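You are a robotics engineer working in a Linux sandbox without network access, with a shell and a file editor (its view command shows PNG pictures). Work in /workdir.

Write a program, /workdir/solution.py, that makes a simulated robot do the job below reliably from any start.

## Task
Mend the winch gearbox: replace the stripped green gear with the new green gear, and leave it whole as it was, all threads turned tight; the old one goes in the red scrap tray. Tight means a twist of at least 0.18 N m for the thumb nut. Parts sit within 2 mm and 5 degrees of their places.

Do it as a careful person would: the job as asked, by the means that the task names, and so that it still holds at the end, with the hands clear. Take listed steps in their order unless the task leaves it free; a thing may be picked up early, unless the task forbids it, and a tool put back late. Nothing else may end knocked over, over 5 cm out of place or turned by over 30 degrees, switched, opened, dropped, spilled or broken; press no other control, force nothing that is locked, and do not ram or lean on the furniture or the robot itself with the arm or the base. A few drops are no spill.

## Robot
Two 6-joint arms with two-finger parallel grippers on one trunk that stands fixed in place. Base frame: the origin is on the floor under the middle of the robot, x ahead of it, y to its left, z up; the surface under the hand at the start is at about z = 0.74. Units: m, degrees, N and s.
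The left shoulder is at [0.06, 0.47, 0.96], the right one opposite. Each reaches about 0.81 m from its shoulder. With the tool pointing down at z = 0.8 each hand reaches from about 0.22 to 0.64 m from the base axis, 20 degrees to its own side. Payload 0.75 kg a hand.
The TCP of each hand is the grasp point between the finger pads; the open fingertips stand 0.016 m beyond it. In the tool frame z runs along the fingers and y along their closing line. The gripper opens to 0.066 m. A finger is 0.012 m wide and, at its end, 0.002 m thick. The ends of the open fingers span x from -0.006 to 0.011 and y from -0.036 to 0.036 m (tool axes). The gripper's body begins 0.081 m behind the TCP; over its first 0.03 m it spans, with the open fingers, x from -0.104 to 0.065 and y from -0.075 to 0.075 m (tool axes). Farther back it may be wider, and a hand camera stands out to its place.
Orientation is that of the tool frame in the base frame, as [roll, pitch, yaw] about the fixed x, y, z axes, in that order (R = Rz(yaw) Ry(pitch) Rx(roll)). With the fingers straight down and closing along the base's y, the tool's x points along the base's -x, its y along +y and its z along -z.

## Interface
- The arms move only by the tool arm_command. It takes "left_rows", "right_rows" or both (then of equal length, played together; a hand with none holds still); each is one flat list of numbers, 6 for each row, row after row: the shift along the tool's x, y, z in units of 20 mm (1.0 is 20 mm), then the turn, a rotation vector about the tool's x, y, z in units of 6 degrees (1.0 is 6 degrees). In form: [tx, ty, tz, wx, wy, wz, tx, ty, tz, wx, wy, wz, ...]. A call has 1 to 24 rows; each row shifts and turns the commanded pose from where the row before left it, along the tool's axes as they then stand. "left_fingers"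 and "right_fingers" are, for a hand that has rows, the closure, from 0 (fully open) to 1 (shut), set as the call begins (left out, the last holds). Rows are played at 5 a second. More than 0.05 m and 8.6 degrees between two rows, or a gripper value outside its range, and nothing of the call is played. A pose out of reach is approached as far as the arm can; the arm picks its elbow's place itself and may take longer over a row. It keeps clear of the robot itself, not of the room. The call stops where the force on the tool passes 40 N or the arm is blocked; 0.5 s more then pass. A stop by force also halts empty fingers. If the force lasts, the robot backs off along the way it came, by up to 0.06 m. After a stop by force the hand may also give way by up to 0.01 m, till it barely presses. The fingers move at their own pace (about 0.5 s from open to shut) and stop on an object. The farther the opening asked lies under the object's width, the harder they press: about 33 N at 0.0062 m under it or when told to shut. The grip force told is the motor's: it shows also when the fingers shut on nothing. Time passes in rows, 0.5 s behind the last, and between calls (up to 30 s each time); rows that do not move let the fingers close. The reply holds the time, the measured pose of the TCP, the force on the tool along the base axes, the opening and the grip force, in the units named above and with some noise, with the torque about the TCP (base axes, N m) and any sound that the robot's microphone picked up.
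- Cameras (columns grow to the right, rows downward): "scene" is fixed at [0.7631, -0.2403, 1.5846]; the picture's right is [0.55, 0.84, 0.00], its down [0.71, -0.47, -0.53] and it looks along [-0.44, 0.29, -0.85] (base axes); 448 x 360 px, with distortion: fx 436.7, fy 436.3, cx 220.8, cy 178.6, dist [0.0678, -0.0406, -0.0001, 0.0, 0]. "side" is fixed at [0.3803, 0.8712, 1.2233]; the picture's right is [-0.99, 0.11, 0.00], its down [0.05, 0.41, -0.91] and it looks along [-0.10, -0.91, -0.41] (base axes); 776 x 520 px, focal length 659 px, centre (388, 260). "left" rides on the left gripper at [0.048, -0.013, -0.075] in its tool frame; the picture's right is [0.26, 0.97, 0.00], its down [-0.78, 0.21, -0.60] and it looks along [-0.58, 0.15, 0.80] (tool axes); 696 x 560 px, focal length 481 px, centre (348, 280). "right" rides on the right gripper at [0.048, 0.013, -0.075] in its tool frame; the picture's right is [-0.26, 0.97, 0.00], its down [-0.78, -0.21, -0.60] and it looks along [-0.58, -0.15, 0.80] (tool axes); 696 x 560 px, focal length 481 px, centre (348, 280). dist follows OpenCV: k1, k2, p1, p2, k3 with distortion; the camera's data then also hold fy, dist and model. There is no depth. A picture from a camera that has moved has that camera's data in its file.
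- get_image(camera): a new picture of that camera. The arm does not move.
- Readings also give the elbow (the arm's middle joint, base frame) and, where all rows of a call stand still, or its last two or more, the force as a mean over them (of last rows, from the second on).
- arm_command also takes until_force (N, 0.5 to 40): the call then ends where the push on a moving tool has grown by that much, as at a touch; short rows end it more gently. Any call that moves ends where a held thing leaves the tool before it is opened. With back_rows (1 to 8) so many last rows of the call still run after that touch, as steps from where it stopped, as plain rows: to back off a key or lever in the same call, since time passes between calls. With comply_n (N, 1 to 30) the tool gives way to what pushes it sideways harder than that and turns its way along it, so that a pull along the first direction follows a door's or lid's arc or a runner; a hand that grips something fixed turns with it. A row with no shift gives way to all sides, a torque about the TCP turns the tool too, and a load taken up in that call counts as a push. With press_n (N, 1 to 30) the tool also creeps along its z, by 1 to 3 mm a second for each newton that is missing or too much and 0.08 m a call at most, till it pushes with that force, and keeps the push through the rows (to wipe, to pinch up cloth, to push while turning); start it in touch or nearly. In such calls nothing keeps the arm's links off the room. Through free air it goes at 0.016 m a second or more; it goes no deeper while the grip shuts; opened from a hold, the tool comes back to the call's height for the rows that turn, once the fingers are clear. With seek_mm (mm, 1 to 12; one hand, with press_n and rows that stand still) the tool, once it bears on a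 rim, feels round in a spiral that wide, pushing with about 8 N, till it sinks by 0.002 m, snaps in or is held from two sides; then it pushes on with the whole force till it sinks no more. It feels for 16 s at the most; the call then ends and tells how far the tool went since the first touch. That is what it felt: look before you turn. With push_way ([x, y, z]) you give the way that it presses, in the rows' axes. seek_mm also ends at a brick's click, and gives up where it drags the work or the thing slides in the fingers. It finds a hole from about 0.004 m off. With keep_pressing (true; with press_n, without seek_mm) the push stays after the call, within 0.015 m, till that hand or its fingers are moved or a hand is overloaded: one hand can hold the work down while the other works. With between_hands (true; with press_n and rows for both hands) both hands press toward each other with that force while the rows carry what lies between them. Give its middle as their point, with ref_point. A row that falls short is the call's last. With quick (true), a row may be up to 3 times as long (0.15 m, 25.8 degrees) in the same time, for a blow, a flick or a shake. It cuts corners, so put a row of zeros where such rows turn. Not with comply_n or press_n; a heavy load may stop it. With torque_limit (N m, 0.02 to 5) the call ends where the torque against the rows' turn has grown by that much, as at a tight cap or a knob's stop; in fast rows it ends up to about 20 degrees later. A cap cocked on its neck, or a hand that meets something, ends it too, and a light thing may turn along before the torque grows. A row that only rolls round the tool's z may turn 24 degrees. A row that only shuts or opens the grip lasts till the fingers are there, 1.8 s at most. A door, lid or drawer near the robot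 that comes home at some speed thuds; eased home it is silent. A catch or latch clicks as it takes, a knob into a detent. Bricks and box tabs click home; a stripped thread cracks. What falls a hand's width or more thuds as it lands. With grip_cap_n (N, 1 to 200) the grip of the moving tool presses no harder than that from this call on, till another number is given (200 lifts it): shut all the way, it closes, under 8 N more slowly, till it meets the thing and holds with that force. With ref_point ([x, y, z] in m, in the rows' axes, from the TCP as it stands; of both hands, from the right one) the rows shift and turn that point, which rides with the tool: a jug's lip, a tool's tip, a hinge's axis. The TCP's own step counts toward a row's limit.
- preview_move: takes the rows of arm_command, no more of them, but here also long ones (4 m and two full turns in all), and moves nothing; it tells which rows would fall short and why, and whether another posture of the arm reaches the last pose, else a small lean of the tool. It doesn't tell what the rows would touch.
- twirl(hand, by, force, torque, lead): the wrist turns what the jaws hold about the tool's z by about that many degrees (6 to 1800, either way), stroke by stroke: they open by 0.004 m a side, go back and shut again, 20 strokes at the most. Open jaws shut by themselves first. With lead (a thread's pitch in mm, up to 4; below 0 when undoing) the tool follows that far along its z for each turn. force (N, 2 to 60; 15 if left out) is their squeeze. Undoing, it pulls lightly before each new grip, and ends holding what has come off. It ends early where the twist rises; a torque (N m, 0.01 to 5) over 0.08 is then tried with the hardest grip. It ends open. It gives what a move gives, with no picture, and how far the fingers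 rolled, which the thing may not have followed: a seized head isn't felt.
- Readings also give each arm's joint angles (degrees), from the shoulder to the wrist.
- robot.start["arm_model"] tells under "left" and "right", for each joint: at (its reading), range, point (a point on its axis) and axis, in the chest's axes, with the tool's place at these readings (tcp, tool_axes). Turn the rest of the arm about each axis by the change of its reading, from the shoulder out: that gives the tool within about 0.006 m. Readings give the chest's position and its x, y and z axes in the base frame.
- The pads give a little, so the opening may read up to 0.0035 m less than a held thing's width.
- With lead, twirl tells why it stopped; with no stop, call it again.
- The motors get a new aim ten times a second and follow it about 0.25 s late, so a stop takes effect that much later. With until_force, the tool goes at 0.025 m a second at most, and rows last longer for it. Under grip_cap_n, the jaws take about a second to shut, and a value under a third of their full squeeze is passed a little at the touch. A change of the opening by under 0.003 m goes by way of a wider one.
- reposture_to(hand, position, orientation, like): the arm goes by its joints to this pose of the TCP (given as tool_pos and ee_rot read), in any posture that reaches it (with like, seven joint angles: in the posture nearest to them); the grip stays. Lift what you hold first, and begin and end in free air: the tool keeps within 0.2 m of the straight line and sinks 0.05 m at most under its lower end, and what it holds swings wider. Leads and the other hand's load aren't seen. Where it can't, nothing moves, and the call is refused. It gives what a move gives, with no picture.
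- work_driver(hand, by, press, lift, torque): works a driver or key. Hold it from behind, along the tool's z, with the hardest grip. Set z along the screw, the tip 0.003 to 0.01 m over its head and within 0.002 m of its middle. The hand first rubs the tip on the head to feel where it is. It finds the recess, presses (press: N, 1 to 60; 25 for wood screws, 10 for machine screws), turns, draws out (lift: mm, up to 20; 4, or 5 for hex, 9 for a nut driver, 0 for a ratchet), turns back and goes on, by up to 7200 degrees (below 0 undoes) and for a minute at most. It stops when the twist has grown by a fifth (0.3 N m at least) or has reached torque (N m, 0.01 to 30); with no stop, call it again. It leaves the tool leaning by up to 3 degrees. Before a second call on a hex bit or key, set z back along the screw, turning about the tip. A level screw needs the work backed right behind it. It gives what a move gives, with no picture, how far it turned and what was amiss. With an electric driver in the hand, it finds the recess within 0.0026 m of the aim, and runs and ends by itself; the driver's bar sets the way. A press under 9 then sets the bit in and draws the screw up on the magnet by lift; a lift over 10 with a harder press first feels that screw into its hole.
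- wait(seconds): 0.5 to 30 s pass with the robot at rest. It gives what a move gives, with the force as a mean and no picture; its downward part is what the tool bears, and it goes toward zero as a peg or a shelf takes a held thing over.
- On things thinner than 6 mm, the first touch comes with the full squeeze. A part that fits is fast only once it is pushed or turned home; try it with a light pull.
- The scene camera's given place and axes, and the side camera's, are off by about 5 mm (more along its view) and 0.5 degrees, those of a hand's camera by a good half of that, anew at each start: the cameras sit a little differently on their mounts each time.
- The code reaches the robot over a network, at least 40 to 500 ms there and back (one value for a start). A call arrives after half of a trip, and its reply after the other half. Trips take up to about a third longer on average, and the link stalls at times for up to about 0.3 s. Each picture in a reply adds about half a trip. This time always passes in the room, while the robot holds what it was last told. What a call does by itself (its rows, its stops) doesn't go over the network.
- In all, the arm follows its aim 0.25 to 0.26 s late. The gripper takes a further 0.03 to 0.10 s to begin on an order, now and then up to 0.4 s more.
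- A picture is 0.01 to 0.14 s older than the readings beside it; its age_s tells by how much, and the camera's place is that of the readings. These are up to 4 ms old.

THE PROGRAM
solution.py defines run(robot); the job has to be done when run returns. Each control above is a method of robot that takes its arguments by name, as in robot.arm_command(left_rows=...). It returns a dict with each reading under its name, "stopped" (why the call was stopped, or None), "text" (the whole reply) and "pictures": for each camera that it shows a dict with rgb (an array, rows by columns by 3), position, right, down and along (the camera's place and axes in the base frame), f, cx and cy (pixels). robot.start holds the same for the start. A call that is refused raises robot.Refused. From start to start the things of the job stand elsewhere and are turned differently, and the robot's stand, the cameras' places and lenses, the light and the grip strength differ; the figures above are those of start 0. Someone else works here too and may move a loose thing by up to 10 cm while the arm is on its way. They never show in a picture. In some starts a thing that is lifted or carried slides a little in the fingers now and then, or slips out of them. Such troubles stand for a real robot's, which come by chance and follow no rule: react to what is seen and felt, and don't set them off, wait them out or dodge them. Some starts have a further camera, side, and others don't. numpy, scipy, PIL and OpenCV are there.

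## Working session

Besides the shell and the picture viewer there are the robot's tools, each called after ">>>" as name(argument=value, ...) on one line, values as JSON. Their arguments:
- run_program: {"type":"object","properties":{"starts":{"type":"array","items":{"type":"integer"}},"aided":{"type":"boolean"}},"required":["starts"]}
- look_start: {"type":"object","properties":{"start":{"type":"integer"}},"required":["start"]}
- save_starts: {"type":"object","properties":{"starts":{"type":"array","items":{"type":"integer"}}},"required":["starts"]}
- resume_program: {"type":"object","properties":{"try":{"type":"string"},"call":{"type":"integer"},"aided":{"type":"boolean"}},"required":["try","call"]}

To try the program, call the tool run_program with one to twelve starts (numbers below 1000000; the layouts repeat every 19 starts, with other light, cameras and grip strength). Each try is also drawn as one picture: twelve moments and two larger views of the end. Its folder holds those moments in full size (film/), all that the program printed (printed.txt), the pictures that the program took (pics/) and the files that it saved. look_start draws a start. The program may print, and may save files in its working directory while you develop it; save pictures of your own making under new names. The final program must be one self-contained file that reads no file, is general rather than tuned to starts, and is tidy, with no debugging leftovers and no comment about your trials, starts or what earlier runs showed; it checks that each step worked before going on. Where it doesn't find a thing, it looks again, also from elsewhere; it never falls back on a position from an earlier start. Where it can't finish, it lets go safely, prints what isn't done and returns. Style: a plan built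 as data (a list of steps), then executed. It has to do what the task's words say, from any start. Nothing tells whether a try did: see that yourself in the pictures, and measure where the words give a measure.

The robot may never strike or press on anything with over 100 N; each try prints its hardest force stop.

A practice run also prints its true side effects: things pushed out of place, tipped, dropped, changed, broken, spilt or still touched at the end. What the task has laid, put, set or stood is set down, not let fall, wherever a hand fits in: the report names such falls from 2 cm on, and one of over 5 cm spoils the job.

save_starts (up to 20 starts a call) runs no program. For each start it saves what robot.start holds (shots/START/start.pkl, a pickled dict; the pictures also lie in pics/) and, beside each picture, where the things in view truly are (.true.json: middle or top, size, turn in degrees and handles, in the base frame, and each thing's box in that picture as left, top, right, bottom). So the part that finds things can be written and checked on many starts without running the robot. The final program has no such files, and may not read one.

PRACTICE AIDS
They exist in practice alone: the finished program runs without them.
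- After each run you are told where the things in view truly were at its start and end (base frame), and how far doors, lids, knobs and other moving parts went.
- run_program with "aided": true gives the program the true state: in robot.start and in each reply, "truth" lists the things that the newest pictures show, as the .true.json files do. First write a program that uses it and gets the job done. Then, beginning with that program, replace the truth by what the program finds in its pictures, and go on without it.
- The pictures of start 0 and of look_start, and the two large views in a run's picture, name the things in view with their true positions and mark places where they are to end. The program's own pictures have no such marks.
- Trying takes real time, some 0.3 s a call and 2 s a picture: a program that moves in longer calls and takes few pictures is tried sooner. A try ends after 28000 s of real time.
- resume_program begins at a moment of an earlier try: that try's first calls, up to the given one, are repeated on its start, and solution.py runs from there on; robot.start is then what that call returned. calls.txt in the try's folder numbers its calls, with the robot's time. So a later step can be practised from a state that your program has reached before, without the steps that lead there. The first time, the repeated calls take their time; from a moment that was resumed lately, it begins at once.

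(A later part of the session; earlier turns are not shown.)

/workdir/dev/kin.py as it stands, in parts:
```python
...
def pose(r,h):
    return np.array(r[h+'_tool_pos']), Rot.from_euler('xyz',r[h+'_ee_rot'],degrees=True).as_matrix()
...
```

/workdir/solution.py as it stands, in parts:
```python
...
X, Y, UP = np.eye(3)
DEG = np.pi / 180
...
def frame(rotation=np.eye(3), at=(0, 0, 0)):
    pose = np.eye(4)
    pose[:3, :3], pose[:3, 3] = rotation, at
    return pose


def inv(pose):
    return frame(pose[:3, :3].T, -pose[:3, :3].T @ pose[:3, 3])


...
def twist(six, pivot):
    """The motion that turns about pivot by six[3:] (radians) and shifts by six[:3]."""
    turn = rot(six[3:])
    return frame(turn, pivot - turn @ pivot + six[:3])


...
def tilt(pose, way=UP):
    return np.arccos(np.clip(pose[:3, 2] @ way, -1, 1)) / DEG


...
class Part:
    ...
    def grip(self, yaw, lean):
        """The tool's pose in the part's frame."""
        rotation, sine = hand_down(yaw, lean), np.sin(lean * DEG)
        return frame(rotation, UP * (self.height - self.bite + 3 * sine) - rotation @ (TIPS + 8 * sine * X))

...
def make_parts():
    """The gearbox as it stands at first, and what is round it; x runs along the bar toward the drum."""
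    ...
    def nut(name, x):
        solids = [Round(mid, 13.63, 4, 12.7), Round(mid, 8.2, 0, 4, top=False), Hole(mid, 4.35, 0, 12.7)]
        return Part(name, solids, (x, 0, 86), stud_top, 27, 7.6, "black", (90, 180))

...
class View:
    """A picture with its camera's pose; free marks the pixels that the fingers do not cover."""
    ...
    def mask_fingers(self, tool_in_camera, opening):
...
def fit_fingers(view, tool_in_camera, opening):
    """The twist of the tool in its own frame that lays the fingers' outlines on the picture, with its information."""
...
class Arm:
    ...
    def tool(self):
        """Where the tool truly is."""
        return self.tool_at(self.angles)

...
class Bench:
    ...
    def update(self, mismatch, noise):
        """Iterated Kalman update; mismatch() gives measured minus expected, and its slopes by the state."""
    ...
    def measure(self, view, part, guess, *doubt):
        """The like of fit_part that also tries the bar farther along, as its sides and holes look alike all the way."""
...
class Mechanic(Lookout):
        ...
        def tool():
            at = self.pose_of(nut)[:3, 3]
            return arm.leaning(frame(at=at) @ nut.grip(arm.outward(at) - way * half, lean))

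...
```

View /workdir/dev/m.png

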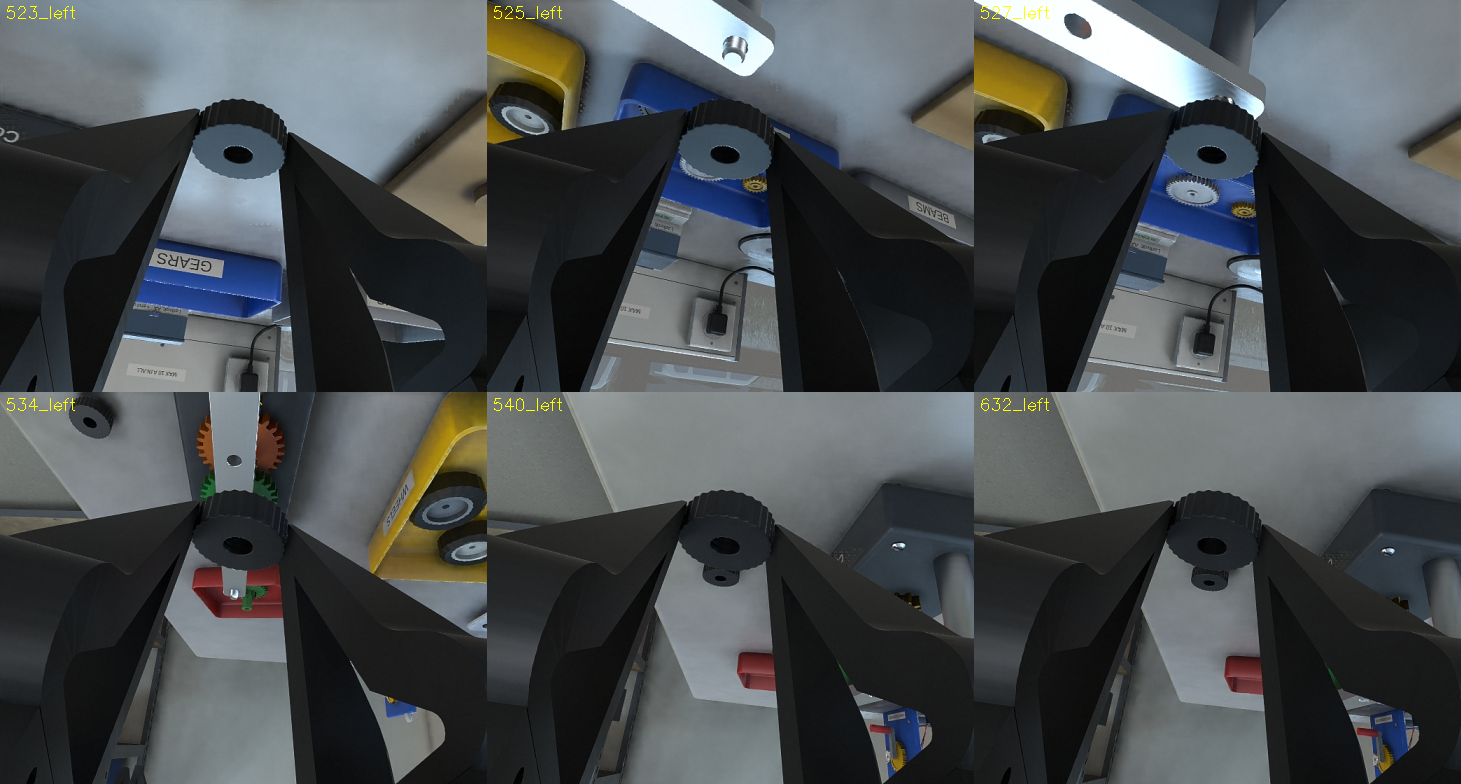

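```bash
cd /workdir && sed -n 130,233p src/20_shapes.py
```

```text
class Part:
    """A rigid thing whose origin is the middle of its underside.

    seat is its place in the gearbox and post the height of the axle or stud that it goes on. The fingers take it
    where it is width wide, bite deep. topples are the tilts at which it can lie when fallen over.
    place is its pose in the hand, in the gearbox or else in the room.
    """

    def __init__(self, name, solids, seat=None, post=0.0, width=0.0, bite=0.0, colour=None, topples=()):
        self.name, self.solids, self.post, self.width, self.bite, self.colour = name, solids, post, width, bite, colour
        self.topples, self.middle = topples, UP * (solids[0].low + solids[0].high) / 2
        self.corners = np.vstack([solid.corners() for solid in solids])
        self.height = self.corners[:, 2].max()
        self.length, self.radius = self.corners[:, :2].max(0)
        self.round = self.length < 2 * self.radius
        self.toothed = any(solid.teeth for solid in solids)
        self.worn = any(solid.teeth and solid.worn[0] < solid.worn[1] for solid in solids)
        self.yaws = range(0, 360, 15 if self.round else 180)
        self.seat = self.place = None if seat is None else frame(at=seat)
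        self.mounted, self.hand = seat is not None, None

    def grip(self, yaw, lean):
        """The tool's pose in the part's frame."""
        rotation, sine = hand_down(yaw, lean), np.sin(lean * DEG)
        return frame(rotation, UP * (self.height - self.bite + 3 * sine) - rotation @ (TIPS + 8 * sine * X))

    def width_in(self, grip):
        """How wide the part is between the fingers: taken from the side, it is held by its rim."""
        return 2 * self.radius if tilt(grip, -UP) > 65 else self.width

    def tipped(self, lean):
        """The held part's pose over the floor's origin, as upright as a hand that leans so far can hold it."""
        way = inv(self.place)[:3, 2]
        pose = frame(rot(unit(np.cross(UP, way)) * max(tilt(self.place, -UP) - lean, 0) * DEG))
        return shifted(pose, -UP * min(self.lowest(pose), 0))

    def lowest(self, pose):
        return apply(pose, self.corners)[:, 2].min()

    def gap(self, points):
        """How far points of the part's frame stay above or beside it."""
        return np.min([np.maximum(s.gap(points), points[:, 2] - s.high) for s in self.solids if not s.hollow], 0)


def make_parts():
    """The gearbox as it stands at first, and what is round it; x runs along the bar toward the drum."""
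    mid, axle_top, stud_top, mesh = (0, 0), 83.4, 93.3, 180 / 26

    def pin(x, radius, low, high):
        return [Round((x, 0), radius, low, high - 0.8, top=False, bottom=False),
                Round((x, 0), radius - 0.5, high - 0.8, high, bottom=False)]

    def green(name, worn):
        solids = [Toothed(mid, 26, 0.5, 8, mesh, worn), Toothed(mid, 10, 8, 16.8, 0),
                  Round(mid, 6.5, 16.8, 34), Hole(mid, 3.1, 0, 34)]
        return Part(name, solids, (18, 0, 43), axle_top, 13, 12, "green", (130,))

    def nut(name, x):
        solids = [Round(mid, 13.63, 4, 12.7), Round(mid, 8.2, 0, 4, top=False), Hole(mid, 4.35, 0, 12.7)]
        return Part(name, solids, (x, 0, 86), stud_top, 27, 7.6, "black", (90, 180))

    case = [Block(mid, (114.5, 39.6), 6, 30.5, bottom=False),
            Toothed((-18, 0), 26, 34.5, 42, mesh), Toothed((-18, 0), 10, 42, 50.8, 0),
            Round((-18, 0), 6.5, 50.8, 77), Toothed((-54, 0), 10, 35, 42, 0), Round((-54, 0), 3, 42, 44)]
    for end in (-1, 1):
        case += [Round((100 * end, 0), 7.5, 30.5, 78.2)] + pin(100 * end, 3.5, 78.2, stud_top)
        case += [Round((104.5 * end, 29.8 * side), 3.1, 30.5, 33.3, bottom=False) for side in (-1, 1)]
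    for x, shoulder in ((18, 43.4), (54, 52.3)):
        case += [Round((x, 0), 6.2, 30.5, shoulder)] + pin(x, 2.6, shoulder, axle_top)
    case += pin(-18, 2.6, 77, axle_top)
    drum = [Toothed(mid, 26, 0.5, 8, mesh), Round(mid, 13.9, 8, 23, top=False),
            Round(mid, 15, 23, 25), Hole(mid, 3.1, 0, 25)]
    bar = [Block(mid, (112, 10.05), 0.3, 8)] + [Hole((x, 0), 3.3, 0, 8) for x in (-54, -18, 18, 54)]
    bar += [Hole((x, 0), 3.95, 0, 8) for x in (-100, 100)]
    walls = [Block(58 * way, 60 - 58 * np.abs(way), 0, 30) for way in np.vstack([np.eye(2), -np.eye(2)])]
    parts = {part.name: part for part in (
        Part("case", case, (0, 0, 0)), nut("drum-end nut", 100), nut("motor-end nut", -100),
        Part("bridge bar", bar, (0, 0, 78), stud_top, 20, 6.5),
        Part("drum gear", drum, (54, 0, 52), axle_top, 28, 11, "blue", (127, 180)),
        green("stripped gear", (-150, -45)), green("new gear", (0, 0)),
        Part("scrap tray", walls, colour="red"), Part("robot's stand", [Block(mid, (182, 570), 0, 102)]))}
    parts["new gear"].mounted, parts["new gear"].place = False, None
    parts["robot's stand"].place = frame(at=UP * TABLE)
    return parts


def finger_corners(side, opening):
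    """Corners of a finger in the tool frame, at its tip and 46 mm behind: inner -x, inner +x, outer +x, outer -x."""
    tip = [(-1.6, 0, 16), (8.3, 0, 16), (8.3, 2.05, 16), (-1.6, 2.05, 16)]
    root = [(-18.2, 4.5, -30), (17.5, 4.5, -30), (17.5, 22.05, -30), (-18.2, 22.05, -30)]
    return (np.array([tip, root]) + Y * opening / 2) * (1, side, 1)


def hand_points(opening):
    """Points on the fingers and under the gripper's body and camera, in the tool frame."""
    points = [(x, y, -81) for x in np.linspace(-104, 65, 8) for y in np.linspace(-75, 75, 7)]
    points += [(x, y, -62) for x in (30, 50, 70) for y in (-35, -12, 12, 35)]
    for side in (-1, 1):
        tip, root = finger_corners(side, opening)
        for share in np.linspace(0, 1.5, 7):
            corners = tip + share * (root - tip)
            points += [*corners, *(corners + np.roll(corners, 1, 0)) / 2]
    return np.array(points)
```

```bash
cd /workdir && cat src/30_vision.py; cat runs/033_start1011/pics/534_left.json
```

```text
# ---------------------------------------------------------------- pictures

def edge_field(tones, valid):
    """The direction of the edges at each pixel, as the cosine and sine of twice its angle."""
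    gx, gy = (cv2.Sobel(tones, -1, 1 - k, k) / 8 for k in (0, 1))
    xx, yy, xy = (gx * gx).sum(2), (gy * gy).sum(2), (gx * gy).sum(2)
    return (np.dstack([xx - yy, 2 * xy]) * (valid / (xx + yy + 0.035 ** 2))[..., None]).astype(np.float32)


def edge_stencil(pixels, normals, size):
    """The like of edge_field for edge points of a shape."""
    stencil, cells = np.zeros((size[1], size[0], 2), np.float32), np.round(pixels).astype(int)
    np.add.at(stencil, (cells[:, 1], cells[:, 0]),
              np.c_[normals[:, 0] ** 2 - normals[:, 1] ** 2, 2 * normals[:, 0] * normals[:, 1]] / len(cells))
    return cv2.GaussianBlur(stencil, (0, 0), 0.8)


class View:
    """A picture with its camera's pose; free marks the pixels that the fingers do not cover."""
    HUES = {"red": (-22, 9), "orange": (10, 36), "green": (85, 168), "blue": (205, 245)}

    def __init__(self, picture):
        self.rgb = np.ascontiguousarray(picture["rgb"])
        self.height, self.width = self.rgb.shape[:2]
        self.focal = np.array([picture["f"], picture.get("fy", picture["f"])])
        self.middle = np.array([picture["cx"], picture["cy"]]) - 0.5
        self.dist = np.asarray(picture.get("dist", np.zeros(5)), float)
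        axes = Rotation.from_matrix(np.c_[picture["right"], picture["down"], picture["along"]]).as_matrix()
        self.pose = frame(axes, 1000 * np.asarray(picture["position"]))
        self.smooth = cv2.GaussianBlur(self.rgb.astype(np.float32), (0, 0), 0.9)
        mix = np.array([[1 / 3, 1 / 3, 1 / 3], [1.2, -1.2, 0], [-0.5, -0.5, 1]], np.float32)
        self.tones = cv2.transform(np.log(self.smooth + 18), mix)
        self.slopes = [cv2.Sobel(self.tones, -1, 1 - k, k) / 8 for k in (0, 1)]
        self.free = np.ones((self.height, self.width), np.uint8)
        self.field = None

    def pixels(self, points):
        """Pixels of points that are given in the camera's frame."""
        flat = points[..., :2] / np.maximum(points[..., 2:], 1.0)
        if self.dist.any():
            square = np.minimum((flat ** 2).sum(-1, keepdims=True), 1.0)
            flat = flat * (1 + square * (self.dist[0] + square * (self.dist[1] + square * self.dist[4])))
        return flat * self.focal + self.middle

    def on_plane(self, pixel, height):
        """The point at that height which the pixel shows."""
        way = self.pose[:3, :3] @ np.r_[(pixel - self.middle) / self.focal, 1]
        return self.pose[:3, 3] + way * (height - self.pose[2, 3]) / min(way[2], -0.05)

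    def shows(self, pixels):
        cells = np.round(pixels).astype(int)
        inside = ((cells > 3) & (cells < (self.width - 4, self.height - 4))).all(-1)
        inside[inside] = self.free[cells[inside][:, 1], cells[inside][:, 0]] > 0
        return inside

    def cover(self, points):
        """Marks the hull of these points of the camera's frame as not free."""
        hull = cv2.convexHull(np.clip(self.pixels(points), -4000, 4000).astype(np.int32))
        cv2.fillConvexPoly(self.free, hull, 0)

    def mask_fingers(self, tool_in_camera, opening):
        for side in (-1, 1):
            tip, root = finger_corners(side, opening)
            self.cover(apply(tool_in_camera, np.vstack([tip, root, root + 0.45 * (root - tip)])))
            knuckle = [(x, side * (opening / 2 + y), z) for x, z in ((-24, -35), (26, -37), (-24, -62), (29, -62))
                       for y in (7, 45)]
            self.cover(apply(tool_in_camera, knuckle))
        self.free = cv2.erode(self.free, np.ones((9, 9), np.uint8))

    def colour(self, name):
        """The pixels of that colour; black is what is much darker than the table."""
        if name == "black":
            grey = self.smooth.mean(2)
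            laid, seen = self.from_above(grey, np.arange(300.0, 520, 8), np.arange(-600.0, 600, 8), TABLE)
            return (grey < 0.62 * np.percentile(laid[seen] if seen.any() else grey, 60)) & (self.free > 0)
        hue, saturation, value = cv2.split(cv2.cvtColor(self.smooth / 255, cv2.COLOR_RGB2HSV))
        low, high = self.HUES[name]
        least = 0.28 if name == "green" else 0.45
        return ((hue - low) % 360 < high - low) & (saturation > least) & (value > 0.09) & (self.free > 0)

    def from_above(self, image, xs, ys, height, axes=np.eye(4)):
        """The image laid out on a grid at one height (rows along x), and which cells the picture shows."""
        grid = np.stack(np.broadcast_arrays(xs[:, None], ys[None], height), -1)
        points = apply(inv(self.pose) @ axes, grid)
        pixels = self.pixels(points)
        seen = self.shows(pixels) & (points[..., 2] > 20)
        return cv2.remap(image.astype(np.float32), pixels.astype(np.float32), None, cv2.INTER_LINEAR), seen

    def edge_strength(self, pixels, normals):
        """The slope across the wanted direction at rows of pixels, and how much it is an edge of that direction."""
        along_x, along_y = (cv2.remap(s, pixels.astype(np.float32), None, cv2.INTER_LINEAR) for s in self.slopes)
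        a, b = normals[:, None, None, 0], normals[:, None, None, 1]
        across = np.linalg.norm(along_x * a + along_y * b, axis=2)
        aside = np.linalg.norm(along_x * b - along_y * a, axis=2)
        return across, across ** 2 / (across ** 2 + 3 * aside ** 2 + 1e-9) * across / (across + 0.03)

    def find_edges(self, pixels, normals, reach):
        """How far along each normal the likeliest edge lies, and how clear it is."""
        step = 0.5 if reach < 2.4 else 1.0
        offsets = np.arange(-max(3, int(2.5 * reach)), max(3, int(2.5 * reach)) + 0.01, step)
        slope, clear = self.edge_strength(pixels[:, None] + offsets[:, None] * normals[:, None], normals)
        clear[:, [0, -1]] = 0
        clear[:, 1:-1] *= (slope[:, 1:-1] >= slope[:, :-2]) & (slope[:, 1:-1] > slope[:, 2:])
        best = np.clip((clear * np.exp(-0.5 * (offsets / reach) ** 2)).argmax(1), 1, len(offsets) - 2)
        row = np.arange(len(pixels))
        before, at, after = slope[row, best - 1], slope[row, best], slope[row, best + 1]
        fine = np.clip(0.5 * (before - after) / np.minimum(before - 2 * at + after, -1e-9), -1, 1)
        return offsets[best] + step * fine, clear[row, best]

    def best_shift(self, pixels, normals, reach):
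        """The shift of at most reach pixels that lays these edges best on the picture's, and its score."""
        if self.field is None:
            self.field = edge_field(cv2.GaussianBlur(self.tones, (0, 0), 1.4)[::2, ::2], self.free[::2, ::2])
        cells, half = np.round(pixels / 2).astype(int), int(reach / 2) + 1
        low, high = cells.min(0) - 2, cells.max(0) + 3
        move = np.array([[1.0, 0, half - low[0]], [0, 1.0, half - low[1]]])
        window = cv2.warpAffine(self.field, move, tuple(int(n) for n in high - low + 2 * half))
        match = cv2.matchTemplate(window, edge_stencil(cells - low, normals, high - low), cv2.TM_CCORR)
        _, score, _, corner = cv2.minMaxLoc(match)
        return 2.0 * (np.array(corner) - half), score


class Fit:
    """Lays the edges of parts on a picture by one rigid motion.

    group and others are lists of (part, pose in the camera's frame); the others only hide things.
    doubt is the covariance of the motion about pivot, in the camera's frame.
    """

    def __init__(self, view, group, others, pivot, doubt):
        self.view, self.group, self.others, self.pivot, self.doubt = view, group, others, pivot, doubt
        self.motion, self.score, self.count, self.information = np.eye(4), 0.0, 0, np.zeros((6, 6))

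    def hidden(self, points, motion, skip=None):
        hit = np.zeros(len(points), bool)
        for part, pose in [(part, motion @ pose) for part, pose in self.group] + self.others:
            back = inv(pose)
            local = apply(back, points)
            for solid in part.solids:
                if solid is not skip:
                    hit |= solid.hides(local, back[:3, 3])
        return hit

    def in_view(self, rows, pose, motion, skip=None):
        """Points, tangents and weights of these edge rows, and which of them can be seen."""
        points = apply(pose, rows[:, :3])
        seen = (rows[:, 9] > 0) & (points[:, 2] > 20) & self.view.shows(self.view.pixels(points))
        lifted = points[seen] + 0.25 * rows[seen, 3:6] @ pose[:3, :3].T - 0.1 * unit(points[seen])
        seen[seen] = ~self.hidden(lifted, motion, skip)
        return np.c_[points, rows[:, 6:9] @ pose[:3, :3].T, rows[:, 9]], seen

    def samples(self, motion, teeth=True):
        found = []
        for part, pose in self.group:
            pose = motion @ pose
            rows = np.vstack([s.edges(inv(pose)[:3, 3]) for s in part.solids if teeth or not s.teeth])
            rows, seen = self.in_view(rows, pose, motion)
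            found.append(rows[seen])
        return np.vstack(found)

    def project(self, samples, motion=np.eye(4)):
        points = apply(motion, samples[:, :3])
        pixels = self.view.pixels(points)
        along = unit(self.view.pixels(points + 0.1 * samples[:, 3:6] @ motion[:3, :3].T) - pixels)
        return points, pixels, np.c_[along[:, 1], -along[:, 0]]

    def sensitivity(self, points, directions):
        """Pixels moved along the directions for each unit of twist."""
        depth = points[:, 2:]
        shift = self.view.focal[0] * np.c_[directions, -(directions * points[:, :2] / depth).sum(1)] / depth
        return np.c_[shift, np.cross(points - self.pivot, shift)]

    def guesses(self, teeth):
        """The best few motions of a coarse search over the doubt."""
        samples = self.samples(self.motion, teeth)
        if len(samples) < 15:
            return []
        root = np.linalg.cholesky(self.doubt)
        flow = np.stack([self.sensitivity(samples[:, :3], np.tile(way, (len(samples), 1))) @ root for way in np.eye(2)])
        mean = flow.mean(1)
        slide = np.linalg.pinv(mean)
        rest = (flow @ (np.eye(6) - slide @ mean)).reshape(-1, 6) / np.sqrt(len(samples))
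        _, sizes, modes = np.linalg.svd(rest, full_matrices=False)
        steps = [min(int(2.2 * size / 3.5 + 0.4), most) for size, most in zip(sizes, (4, 3, 1))]
        reach = min(3 * np.linalg.norm(mean, 2) + 3, 130)
        found = []
        for place in itertools.product(*[np.linspace(-2, 2, 2 * n + 1) if n else [0] for n in steps]):
            six = np.array(place) @ modes[:3]
            _, pixels, normals = self.project(samples, twist(root @ six, self.pivot))
            shift, score = self.view.best_shift(pixels, normals, reach)
            six = six + slide @ shift
            found.append((score * np.exp(-0.01 * six @ six), twist(root @ six, self.pivot) @ self.motion))
        return [motion for _, motion in sorted(found, key=lambda item: -item[0])[:3]]

    def refine(self, motion, reaches=(3, 2.2, 1.6, 1.3, 1, 1), teeth=True):
        """Gives the score, the motion, the number of edge points and their information matrix."""
        prior = np.linalg.inv(self.doubt)
        for turn, reach in enumerate(reaches):
            if turn % 3 == 0:
                samples, base = self.samples(motion, teeth), inv(motion)
                if len(samples) < 15:
                    return 0.0, motion, 0, np.zeros((6, 6))
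            points, pixels, normals = self.project(samples, motion @ base)
            offsets, clear = self.view.find_edges(pixels, normals, 1.3 * reach)
            slopes, so_far, step = self.sensitivity(points, normals), untwist(motion, self.pivot), np.zeros(6)
            for _ in range(4):
                weights = clear ** 2 * samples[:, 6] / (1 + ((offsets - slopes @ step) / (0.8 * reach)) ** 2) ** 2
                information = (slopes.T * weights) @ slopes
                step = np.linalg.solve(information + prior, (slopes.T * weights) @ offsets - prior @ so_far)
            motion = twist(step, self.pivot) @ motion
        score = np.average(clear * np.exp(-0.5 * offsets ** 2), weights=samples[:, 6])
        return score, motion, len(samples), information

    def turn_teeth(self, motion):
        """Sets the phase of each toothed solid of the group to what the picture shows."""
        for part, pose in self.group:
            pose = motion @ pose
            for solid in (solid for solid in part.solids if solid.teeth):
                phases, rows, trial = solid.phase + np.arange(-6, 6) * 30 / solid.teeth, [], copy.copy(solid)
                for phase in phases:
                    trial.set_phase(phase)
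                    rows.append(trial.edges(inv(pose)[:3, 3])[:len(trial.points)])
                samples, seen = self.in_view(np.vstack(rows), pose, motion, solid)
                if seen.sum() < 14 * len(phases):
                    continue
                _, pixels, normals = self.project(samples[seen])
                offsets, clear = self.view.find_edges(pixels, normals, 1.5)
                scores = np.zeros(len(seen))
                scores[seen] = clear * np.exp(-0.5 * (offsets / 1.5) ** 2)
                scores = scores.reshape(len(phases), -1).sum(1) / (seen.reshape(len(phases), -1).sum(1) + 5)
                best = scores.argmax()
                before, at, after = scores[best - 1], scores[best], scores[(best + 1) % len(phases)]
                solid.set_phase(phases[best] + 0.5 * (before - after) / min(before - 2 * at + after, -1e-9)
                                * 30 / solid.teeth)

    def run(self, teeth=True):
        """Fits the group; with teeth false, the coarse search does not rely on the gears' phases."""
        def merit(result):
            six = untwist(result[1], self.pivot)
            return result[0] * np.exp(-0.004 * six @ np.linalg.solve(self.doubt, six))

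        def with_teeth(motion, reaches=(2, 1.5, 1.2, 1, 1)):
            self.turn_teeth(motion)
            return self.refine(motion, reaches)

        tried = [self.refine(motion, teeth=teeth) for motion in [self.motion] + self.guesses(teeth)]
        best = max(tried, key=merit)[1]
        if not teeth and any(part.toothed for part, _ in self.group):
            best = max((with_teeth(motion, (3, 2.2, 1.6, 1.3, 1, 1)) for motion in (best, self.motion)), key=merit)[1]
        self.score, self.motion, self.count, self.information = with_teeth(best)
        return self


def fit_fingers(view, tool_in_camera, opening):
    """The twist of the tool in its own frame that lays the fingers' outlines on the picture, with its information."""
    rows = []
    for side in (-1, 1):
        tip, root = finger_corners(side, opening)
        for a, b, out, shares in ((tip[0], tip[1], UP, np.linspace(0.15, 0.85, 12)),
                                  (tip[0], root[0], -X, np.linspace(0.04, 0.75, 24)),
                                  (tip[2], root[2], side * Y, np.linspace(0.04, 0.75, 24))):
            rows += [np.r_[a + share * (b - a), unit(b - a), out] for share in shares]
    rows, grey = np.array(rows), view.smooth.mean(2)
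    prior, six = np.linalg.inv(spread(3.0, 0.3)), np.zeros(6)

    def pixels_at(motion, offset=0.0):
        return view.pixels(apply(tool_in_camera @ twist(motion, np.zeros(3)), rows[:, :3] + offset))

    for reach in (45, 32, 22, 14, 8, 5, 4):
        pixels = pixels_at(six)
        along = unit(pixels_at(six, 0.1 * rows[:, 3:6]) - pixels)
        normals = np.c_[along[:, 1], -along[:, 0]]
        normals *= np.sign(((pixels_at(six, 0.1 * rows[:, 6:]) - pixels) * normals).sum(1))[:, None]
        offsets = np.arange(-reach, reach + 0.1, 0.5)
        path = (pixels[:, None] + offsets[:, None] * normals[:, None]).astype(np.float32)
        level = cv2.remap(grey, path, None, cv2.INTER_LINEAR, borderMode=cv2.BORDER_REPLICATE)
        rise = 2 * np.gradient(level, axis=1)
        peaks = (rise >= np.roll(rise, 1, 1)) & (rise > np.roll(rise, -1, 1))
        merit = peaks * rise / (np.maximum.accumulate(level, 1) + 10) * np.exp(-0.5 * (offsets / reach) ** 2)
        best, row = np.clip(merit.argmax(1), 1, len(offsets) - 2), np.arange(len(rows))
        before, at, after = rise[row, best - 1], rise[row, best], rise[row, best + 1]
        found = offsets[best] + np.clip(0.25 * (before - after) / np.minimum(before - 2 * at + after, -1e-9), -0.5, 0.5)
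        slopes = np.array([((pixels_at(six + 1e-4 * way) - pixels) * normals).sum(1) / 1e-4 for way in np.eye(6)]).T
        step = np.zeros(6)
        for scale in (1.0, 0.5, 0.25, 0.2):
            weights = (at > 2.5) * view.shows(pixels) / (1 + ((found - slopes @ step) / (scale * reach)) ** 2) ** 2
            information = (slopes.T * weights) @ slopes / 4
            step = np.linalg.solve(information + prior, (slopes.T * weights) @ found / 4 - prior @ six)
        six = six + step
    return six, information, weights.mean()
{"position": [0.5057, 0.0913, 0.9533], "right": [0.9898, -0.0466, -0.1343], "down": [0.1114, -0.3328, 0.9363], "along": [-0.0884, -0.9419, -0.3243], "f": 481.4, "cx": 348.0, "cy": 280.0, "age_s": 0.05}
```

```bash
cd /workdir && cat > dev/h1.py <<'E'
import sys, json; sys.path.insert(0,'/workdir')
import importlib.util
spec=importlib.util.spec_from_file_location('S', '/workdir/runs/033_start1011/solution.py'); S=importlib.util.module_from_spec(spec); spec.loader.exec_module(S)
globals().update(vars(S))
from PIL import Image
np.set_printoptions(precision=2, suppress=True, linewidth=200)
mount = frame(Rotation.from_matrix(np.c_[[0.26,0.97,0],[-0.78,0.21,-0.60],[-0.58,0.15,0.80]]).as_matrix(), (48,-13,-75))
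def load(n):
    p='/workdir/runs/033_start1011/pics/%d_left'%n
    d=json.load(open(p+'.json')); d['rgb']=np.array(Image.open(p+'.png').convert('RGB')); return View(d)
class B(Bench):
    def __init__(s): s.parts=make_parts(); s.parts={k:v for k,v in s.parts.items() if k=='motor-end nut'}; s.state=np.zeros(37)
b=B(); nut=b.parts['motor-end nut']; nut.hand=True
v=load(540); six,_,share=fit_fingers(v,inv(mount),26); print(six,share)
cam=twist(-six,np.zeros(3))@mount
for n in (523,525,527,534,540,545,632):
    v=load(n); tool=v.pose@inv(mount); v.pose=cam; v.mask_fingers(inv(cam),26)
    print(n,'tool',tool[:3,3],'tilt %.1f'%tilt(tool,-UP))
    for lean in (0,26):
        g=inv(nut.grip(0,lean))
        for d in ((1.5,2.5),(4,8)):
            p,s=b.measure(v,nut,g,*d); print('   ',lean,d,p[:3,3],p[:3,2]/DEG,'%.2f'%s)
E
python3 dev/h1.py; rm -rf runs/033_start1011/__pycache__
```

```text
[ 1.18 -2.3  -2.36  0.   -0.   -0.  ] 0.6682949024960003
523 tool [371.29  81.63 792.46] tilt 22.1
    0 (1.5, 2.5) [ 0.54 -0.3  20.87] [ -0.71   0.31 -57.29] 0.19
    0 (4, 8) [ 3.63  0.53 26.23] [-24.91  -0.03 -51.6 ] 0.70
    26 (1.5, 2.5) [ 5.16  0.09 23.76] [-26.88  -0.14 -50.6 ] 0.60
    26 (4, 8) [ 4.11  0.45 25.48] [-25.76  -0.06 -51.18] 0.71
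525 tool [480.64  15.49 876.77] tilt 21.5
    0 (1.5, 2.5) [ 0.55 -0.32 20.82] [ -0.62   0.25 -57.29] 0.23
    0 (4, 8) [ 2.28 -0.96 24.16] [-15.57   3.68 -55.02] 0.34
    26 (1.5, 2.5) [ 5.49  0.51 23.09] [-26.82  -1.28 -50.62] 0.57
    26 (4, 8) [ 4.32  0.69 24.94] [-25.51  -1.59 -51.28] 0.65
527 tool [480.39  14.37 851.16] tilt 21.2
    0 (1.5, 2.5) [ 0.66 -0.4  20.53] [ -1.76   0.08 -57.27] 0.24
    0 (4, 8) [ 3.64  0.73 25.87] [-24.91  -1.59 -51.57] 0.67
    26 (1.5, 2.5) [ 4.95  0.11 23.54] [-26.14  -0.56 -50.98] 0.55
    26 (4, 8) [ 3.71  0.73 25.78] [-25.14  -1.61 -51.46] 0.66
534 tool [497.57   8.31 919.46] tilt 34.9
    0 (1.5, 2.5) [ 0.93 -0.77 20.5 ] [ -1.43   0.27 -57.28] 0.25
    0 (4, 8) [ 4.6   0.63 25.26] [-26.19  -1.73 -50.93] 0.66
    26 (1.5, 2.5) [ 5.51  0.41 23.79] [-27.08  -1.22 -50.48] 0.60
    26 (4, 8) [ 4.83  0.61 24.93] [-26.64  -1.72 -50.69] 0.65
540 tool [388.31  70.8  834.51] tilt 32.4
    0 (1.5, 2.5) [ 0.59 -0.39 22.69] [ -2.44   0.64 -57.24] 0.26
    0 (4, 8) [ 4.29  0.64 25.75] [-25.77  -1.4  -51.16] 0.64
    26 (1.5, 2.5) [ 5.21  0.44 24.35] [-27.09  -1.19 -50.47] 0.58
    26 (4, 8) [ 4.7   0.61 25.18] [-26.61  -1.54 -50.72] 0.62
545 tool [386.45  70.57 833.21] tilt 32.0
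    0 (1.5, 2.5) [ 0.66 -0.51 21.68] [ -1.46   0.36 -57.28] 0.25
    0 (4, 8) [ 4.03  0.68 26.09] [-25.29  -1.48 -51.39] 0.66
    26 (1.5, 2.5) [ 5.22  0.42 24.28] [-27.07  -1.16 -50.48] 0.58
    26 (4, 8) [ 4.48  0.59 25.43] [-26.1   -1.4  -50.99] 0.64
632 tool [386.05  72.27 832.84] tilt 31.8
    0 (1.5, 2.5) [ 0.72 -0.24 20.34] [ -0.13  -0.57 -57.29] 0.26
    0 (4, 8) [ 3.9   0.58 26.09] [-25.31  -0.94 -51.4 ] 0.67
    26 (1.5, 2.5) [ 5.18  0.27 24.09] [-26.88  -0.53 -50.6 ] 0.59
    26 (4, 8) [ 4.35  0.49 25.45] [-26.05  -0.86 -51.02] 0.67
```

```bash
cd /workdir && cp solution.py dev/final_v1.py && cat > solution.py <<'E'
def run(robot):
    for k, v in robot.start.items():
        if k.startswith("left") or k in ("stopped", "clock"):
            print(k, v)
    print(robot.start.get("text", "")[:900])
E
```

```text
(no output)
```

>>> resume_program(try="033_start1011", call=480, aided=true)

```text
start 1011: the program ran to its end; ended at 954 s after 0 calls; force stops 0; side effects: winch nut a is still touched; picture: runs/034_start1011/film.png
truly, at the start (base frame, m): gearbox case middle [0.479, -0.094, 0.786], turned -97.0 degrees; orange gear middle [0.481, -0.076, 0.795], turned -97.0 degrees; green gear middle [0.461, 0.157, 0.765], turned 129.0 degrees; blue drum gear middle [0.472, -0.148, 0.804], turned -97.0 degrees; bridge bar middle [0.479, -0.094, 0.822], turned -97.0 degrees; thumb nut middle [0.492, 0.005, 0.832], turned -97.0 degrees; thumb nut middle [0.466, -0.194, 0.832], turned -97.0 degrees; stripped green gear middle [0.479, -0.113, 0.8], turned -97.0 degrees; winch scrap top [0.466, -0.357, 0.744], turned -81.0 degrees; peg board middle [0.447, 0.209, 0.752], turned -85.0 degrees; thirty-six-tooth gear middle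 [0.63, 0.011, 0.747], turned -78.0 degrees; twenty-four-tooth gear middle [0.63, 0.07, 0.747], turned -50.0 degrees; forty-tooth gear middle [0.63, 0.129, 0.747], turned -126.0 degrees; red scrap tray middle [0.466, -0.357, 0.755], turned -81.0 degrees; gears tray middle [0.66, 0.07, 0.76], turned -90.0 degrees; forty-tooth gear middle [0.69, 0.07, 0.747], turned -95.0 degrees
truly, at the end (base frame, m): gearbox case middle [0.479, -0.091, 0.786], turned -95.0 degrees; orange gear middle [0.48, -0.073, 0.795], turned -95.0 degrees; green gear middle [0.477, -0.109, 0.8], turned 70.0 degrees; blue drum gear middle [0.474, -0.146, 0.804], turned -101.0 degrees; bridge bar middle [0.479, -0.091, 0.822], turned -95.0 degrees; thumb nut middle [0.487, 0.008, 0.839], turned 24.0 degrees; thumb nut middle [0.372, -0.076, 0.747], turned 128.0 degrees; stripped green gear middle [0.472, -0.357, 0.761], turned -112.0 degrees; winch scrap top [0.466, -0.357, 0.744], turned -81.0 degrees; thirty-six-tooth gear middle [0.63, 0.011, 0.747], turned -78.0 degrees; twenty-four-tooth gear middle [0.63, 0.07, 0.747], turned -50.0 degrees; gears tray middle [0.66, 0.07, 0.76], turned -90.0 degrees; forty-tooth gear middle [0.63, 0.129, 0.747], turned -126.0 degrees; peg board middle [0.447, 0.209, 0.752], turned -85.0 degrees; forty-tooth gear middle [0.69, 0.07, 0.747], turned -95.0 degrees; model wheel middle [0.644, -0.15, 0.755], turned -58.0 degrees
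truly, parts that move: main mouse second button slides from 0 (shut) to 1 (open) mm: -0 at the start, -0 to -0 on the way, -0 at the end; generator crank turns from 0 (shut) to 360 (open) degrees: -0 at the start, -0 to -0 on the way, -0 at the end; top drawer slides from 0 (shut) to 380 (open) mm: 0 at the start, 0 to 0 on the way, 0 at the end; generator pinion turns from 0 (shut) to 360 (open) degrees: 0 at the start, 0 to 0 on the way, 0 at the end
stopped None
clock 953.9
left_tool_pos [0.4809, 0.0144, 0.8514]
left_ee_rot [-175.1, 21.1, -161.7]
left_force [5.0, -8.9, 12.6]
left_ft_torque [0.38, 0.2, 0.1]
left_width 0.0268
left_finger_force 32.7
left_joint angles [53.0, 55.6, 0.0, 42.8, -19.3, 70.8, 75.0]
left_elbow [0.229, 0.2452, 1.0809]
left joints allow a turn about the tool's z of [250.0, -100.0]
clock: 953.9
left_tool_pos: [0.4809, 0.0144, 0.8514]
left_ee_rot: [-175.1, 21.1, -161.7]
left_force: [5.0, -8.9, 12.6]
left_ft_torque: [0.38, 0.2, 0.1]
left_width: 0.0268
left_finger_force: 32.7
left_joint angles: [53.0, 55.6, 0.0, 42.8, -19.3, 70.8, 75.0]
left_elbow: [0.229, 0.2452, 1.0809]
right_tool_pos: [0.3114, -0.474, 1.0073]
right_ee_rot: [178.5, 2.4, -175.9]
right_force: [2.0, -0.3, -0.7]
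right_ft_torque: [-0.02, -0.01, -0.03]
right_width: 0.0502
right_finger_force: 0.1
right_joint angles: [-2.3, -20.9, 0.0, 121.4, 1.8, 77.4, -6.9]
right_elbow: [0.0089, -0.468, 1.2609]
left joints allow a turn about the tool's z of: [250.0, -100.0]
chest position: [-0.0005, 0.0002, 0.9601]
chest axes: [[1.0, 0.0, 0.0003], [0.0, 1.0, -0.0001], [-0.0003, 0.0001, 1.0]]
```

>>> resume_program(try="033_start1011", call=481, aided=true)

```text
start 1011: the program ran to its end; ended at 959 s after 0 calls; force stops 0; side effects: winch nut a is still touched; picture: runs/035_start1011/film.png
truly, at the start (base frame, m): gearbox case middle [0.479, -0.094, 0.786], turned -97.0 degrees; orange gear middle [0.481, -0.076, 0.795], turned -97.0 degrees; green gear middle [0.461, 0.157, 0.765], turned 129.0 degrees; blue drum gear middle [0.472, -0.148, 0.804], turned -97.0 degrees; bridge bar middle [0.479, -0.094, 0.822], turned -97.0 degrees; thumb nut middle [0.492, 0.005, 0.832], turned -97.0 degrees; thumb nut middle [0.466, -0.194, 0.832], turned -97.0 degrees; stripped green gear middle [0.479, -0.113, 0.8], turned -97.0 degrees; winch scrap top [0.466, -0.357, 0.744], turned -81.0 degrees; peg board middle [0.447, 0.209, 0.752], turned -85.0 degrees; thirty-six-tooth gear middle [0.63, 0.011, 0.747], turned -78.0 degrees; twenty-four-tooth gear middle [0.63, 0.07, 0.747], turned -50.0 degrees; forty-tooth gear middle [0.63, 0.129, 0.747], turned -126.0 degrees; red scrap tray middle [0.466, -0.357, 0.755], turned -81.0 degrees; gears tray middle [0.66, 0.07, 0.76], turned -90.0 degrees; forty-tooth gear middle [0.69, 0.07, 0.747], turned -95.0 degrees
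truly, at the end (base frame, m): gearbox case middle [0.479, -0.091, 0.786], turned -95.0 degrees; orange gear middle [0.481, -0.073, 0.795], turned -95.0 degrees; green gear middle [0.478, -0.109, 0.8], turned 70.0 degrees; blue drum gear middle [0.475, -0.146, 0.804], turned -101.0 degrees; bridge bar middle [0.479, -0.091, 0.822], turned -95.0 degrees; thumb nut middle [0.491, 0.004, 0.857], turned -96.0 degrees; thumb nut middle [0.372, -0.076, 0.747], turned 128.0 degrees; stripped green gear middle [0.472, -0.357, 0.761], turned -112.0 degrees; winch scrap top [0.466, -0.357, 0.744], turned -81.0 degrees; thirty-six-tooth gear middle [0.63, 0.011, 0.747], turned -78.0 degrees; twenty-four-tooth gear middle [0.63, 0.07, 0.747], turned -50.0 degrees; gears tray middle [0.66, 0.07, 0.76], turned -90.0 degrees; forty-tooth gear middle [0.63, 0.129, 0.747], turned -126.0 degrees; peg board middle [0.447, 0.209, 0.752], turned -85.0 degrees; forty-tooth gear middle [0.69, 0.07, 0.747], turned -95.0 degrees; model wheel middle [0.644, -0.15, 0.755], turned -58.0 degrees
stopped None
clock 959.4
left_tool_pos [0.4943, 0.0127, 0.8863]
left_ee_rot [-178.3, 33.6, 76.4]
left_force [-14.2, 10.4, 0.2]
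left_ft_torque [0.03, -0.2, 0.09]
left_width 0.0268
left_finger_force 32.7
left_joint angles [37.0, 57.2, 0.0, 36.6, 32.4, 75.7, -72.4]
left_elbow [0.287, 0.2992, 1.0729]
left joints allow a turn about the tool's z of [100.0, -240.0]
clock: 959.4
left_tool_pos: [0.4943, 0.0127, 0.8863]
left_ee_rot: [-178.3, 33.6, 76.4]
left_force: [-14.2, 10.4, 0.2]
left_ft_torque: [0.03, -0.2, 0.09]
left_width: 0.0268
left_finger_force: 32.7
left_joint angles: [37.0, 57.2, 0.0, 36.6, 32.4, 75.7, -72.4]
left_elbow: [0.287, 0.2992, 1.0729]
right_tool_pos: [0.3113, -0.474, 1.0074]
right_ee_rot: [178.5, 2.4, -175.9]
right_force: [1.6, -0.3, -0.7]
right_ft_torque: [-0.02, 0.0, -0.03]
right_width: 0.0502
right_finger_force: 0.1
right_joint angles: [-2.3, -20.9, 0.0, 121.4, 1.8, 77.4, -6.9]
right_elbow: [0.0079, -0.468, 1.2609]
left joints allow a turn about the tool's z of: [100.0, -240.0]
chest position: [-0.0002, 0.0001, 0.9601]
chest axes: [[1.0, 0.0, 0.0], [0.0, 1.0, 0.0], [0.0, 0.0, 1.0]]
```

```bash
cd /workdir && cat > solution.py <<'E'
def run(robot):
    def show(tag, r):
        print(tag, r["clock"], *[r["left_" + k] for k in ("tool_pos", "ee_rot", "force", "ft_torque", "joint angles")])
    show("start", robot.start)
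    show("image", robot.get_image(camera="left"))  if False else None
    for i in range(2):
        show("wait", robot.wait(seconds=0.5))
    for i in range(2):
        show("still", robot.arm_command(left_rows=[0.0] * 6))
    for i in range(10):
        show("up", robot.arm_command(left_rows=[0.054, 0, -0.14, 0, 0, 0]))
E
```

```text
(no output)
```

>>> resume_program(try="033_start1011", call=480, aided=true)

```text
start 1011: the program ran to its end; ended at 968 s after 14 calls; force stops 0; side effects: winch nut a is still touched; winch second does not stay where it was left; winch drum does not stay where it was left; winch bridge does not stay where it was left; picture: runs/036_start1011/film.png
truly, at the start (base frame, m): gearbox case middle [0.479, -0.094, 0.786], turned -97.0 degrees; orange gear middle [0.481, -0.076, 0.795], turned -97.0 degrees; green gear middle [0.461, 0.157, 0.765], turned 129.0 degrees; blue drum gear middle [0.472, -0.148, 0.804], turned -97.0 degrees; bridge bar middle [0.479, -0.094, 0.822], turned -97.0 degrees; thumb nut middle [0.492, 0.005, 0.832], turned -97.0 degrees; thumb nut middle [0.466, -0.194, 0.832], turned -97.0 degrees; stripped green gear middle [0.479, -0.113, 0.8], turned -97.0 degrees; winch scrap top [0.466, -0.357, 0.744], turned -81.0 degrees; peg board middle [0.447, 0.209, 0.752], turned -85.0 degrees; thirty-six-tooth gear middle [0.63, 0.011, 0.747], turned -78.0 degrees; twenty-four-tooth gear middle [0.63, 0.07, 0.747], turned -50.0 degrees; forty-tooth gear middle [0.63, 0.129, 0.747], turned -126.0 degrees; red scrap tray middle [0.466, -0.357, 0.755], turned -81.0 degrees; gears tray middle [0.66, 0.07, 0.76], turned -90.0 degrees; forty-tooth gear middle [0.69, 0.07, 0.747],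 turned -95.0 degrees
truly, at the end (base frame, m): gearbox case middle [0.474, -0.091, 0.79], turned -95.0 degrees; orange gear middle [0.474, -0.072, 0.799], turned -95.0 degrees; green gear middle [0.471, -0.109, 0.803], turned 70.0 degrees; blue drum gear middle [0.468, -0.145, 0.808], turned -101.0 degrees; bridge bar middle [0.47, -0.091, 0.825], turned -95.0 degrees; thumb nut middle [0.477, 0.01, 0.843], turned 25.0 degrees; thumb nut middle [0.372, -0.076, 0.747], turned 128.0 degrees; stripped green gear middle [0.472, -0.357, 0.761], turned -112.0 degrees; winch scrap top [0.466, -0.357, 0.744], turned -81.0 degrees; thirty-six-tooth gear middle [0.63, 0.011, 0.747], turned -78.0 degrees; twenty-four-tooth gear middle [0.63, 0.07, 0.747], turned -50.0 degrees; gears tray middle [0.66, 0.07, 0.76], turned -90.0 degrees; forty-tooth gear middle [0.63, 0.129, 0.747], turned -126.0 degrees; peg board middle [0.447, 0.209, 0.752], turned -85.0 degrees; forty-tooth gear middle [0.69, 0.07, 0.747], turned -95.0 degrees; model wheel middle [0.644, -0.15, 0.755], turned -58.0 degrees
start 953.9 [0.4809, 0.0144, 0.8514] [-175.1, 21.1, -161.7] [5.0, -8.9, 12.6] [0.38, 0.2, 0.1] [53.0, 55.6, 0.0, 42.8, -19.3, 70.8, 75.0]
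wait 955.1 [0.4809, 0.0144, 0.8514] [-175.1, 21.1, -161.8] [3.1, -8.2, 11.7] [0.34, 0.18, 0.12] [53.0, 55.5, 0.0, 42.8, -19.3, 70.8, 75.0]
wait 956.4 [0.4809, 0.0144, 0.8514] [-175.1, 21.1, -161.8] [3.8, -7.3, 11.1] [0.36, 0.2, 0.1] [53.0, 55.5, 0.0, 42.9, -19.3, 70.7, 75.0]
still 957.3 [0.4809, 0.0144, 0.8514] [-175.1, 21.1, -161.8] [3.9, -7.2, 11.9] [0.4, 0.15, 0.12] [53.0, 55.5, 0.0, 42.9, -19.3, 70.7, 75.0]
still 958.3 [0.4809, 0.0144, 0.8514] [-175.1, 21.1, -161.8] [2.7, -6.3, 11.1] [0.34, 0.19, 0.16] [53.0, 55.5, 0.0, 42.9, -19.3, 70.7, 75.0]
up 959.3 [0.4808, 0.0144, 0.8514] [-175.1, 21.1, -161.8] [4.4, -6.1, 9.6] [0.1, 0.03, 0.0] [53.0, 55.5, 0.0, 42.9, -19.3, 70.7, 75.0]
up 960.2 [0.4807, 0.0145, 0.8515] [-175.1, 21.1, -161.7] [9.2, -12.3, 7.4] [0.19, 0.08, 0.04] [53.1, 55.5, 0.0, 43.0, -19.3, 70.7, 75.1]
up 961.2 [0.4802, 0.0153, 0.8516] [-175.0, 21.2, -161.6] [13.2, -15.9, 5.8] [0.28, 0.15, 0.08] [53.1, 55.0, 0.0, 43.8, -19.4, 70.3, 75.3]
up 962.1 [0.4801, 0.0154, 0.8517] [-174.9, 21.2, -161.6] [13.4, -14.5, 2.3] [0.05, -0.05, -0.01] [53.1, 54.9, 0.0, 43.9, -19.4, 70.2, 75.4]
up 963.1 [0.4785, 0.0156, 0.8521] [-174.8, 21.2, -161.3] [17.5, -21.3, 1.6] [0.12, 0.0, 0.08] [53.2, 54.6, 0.0, 44.6, -19.5, 69.9, 75.8]
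up 964.1 [0.4778, 0.0156, 0.8527] [-174.8, 21.2, -161.2] [16.8, -20.5, -0.5] [-0.22, -0.2, -0.03] [53.2, 54.4, 0.0, 44.9, -19.5, 69.9, 76.0]
up 965.0 [0.477, 0.0156, 0.8529] [-174.9, 21.1, -161.2] [16.2, -18.7, -1.8] [-0.35, -0.27, -0.15] [53.3, 54.3, 0.0, 44.9, -19.5, 70.1, 76.1]
up 966.0 [0.475, 0.0158, 0.8539] [-175.1, 21.1, -161.1] [16.5, -18.0, -2.2] [-0.29, -0.28, -0.13] [53.4, 54.1, 0.0, 45.2, -19.5, 70.3, 76.3]
up 966.9 [0.4713, 0.0162, 0.8551] [-175.3, 20.9, -161.2] [16.4, -19.6, -1.7] [-0.16, -0.15, -0.07] [53.7, 53.4, 0.0, 46.1, -19.5, 70.3, 76.6]
up 967.9 [0.4696, 0.0163, 0.8556] [-175.5, 20.9, -161.2] [15.2, -16.8, -2.9] [-0.28, -0.26, -0.14] [53.8, 53.2, 0.0, 46.4, -19.5, 70.5, 76.7]
```

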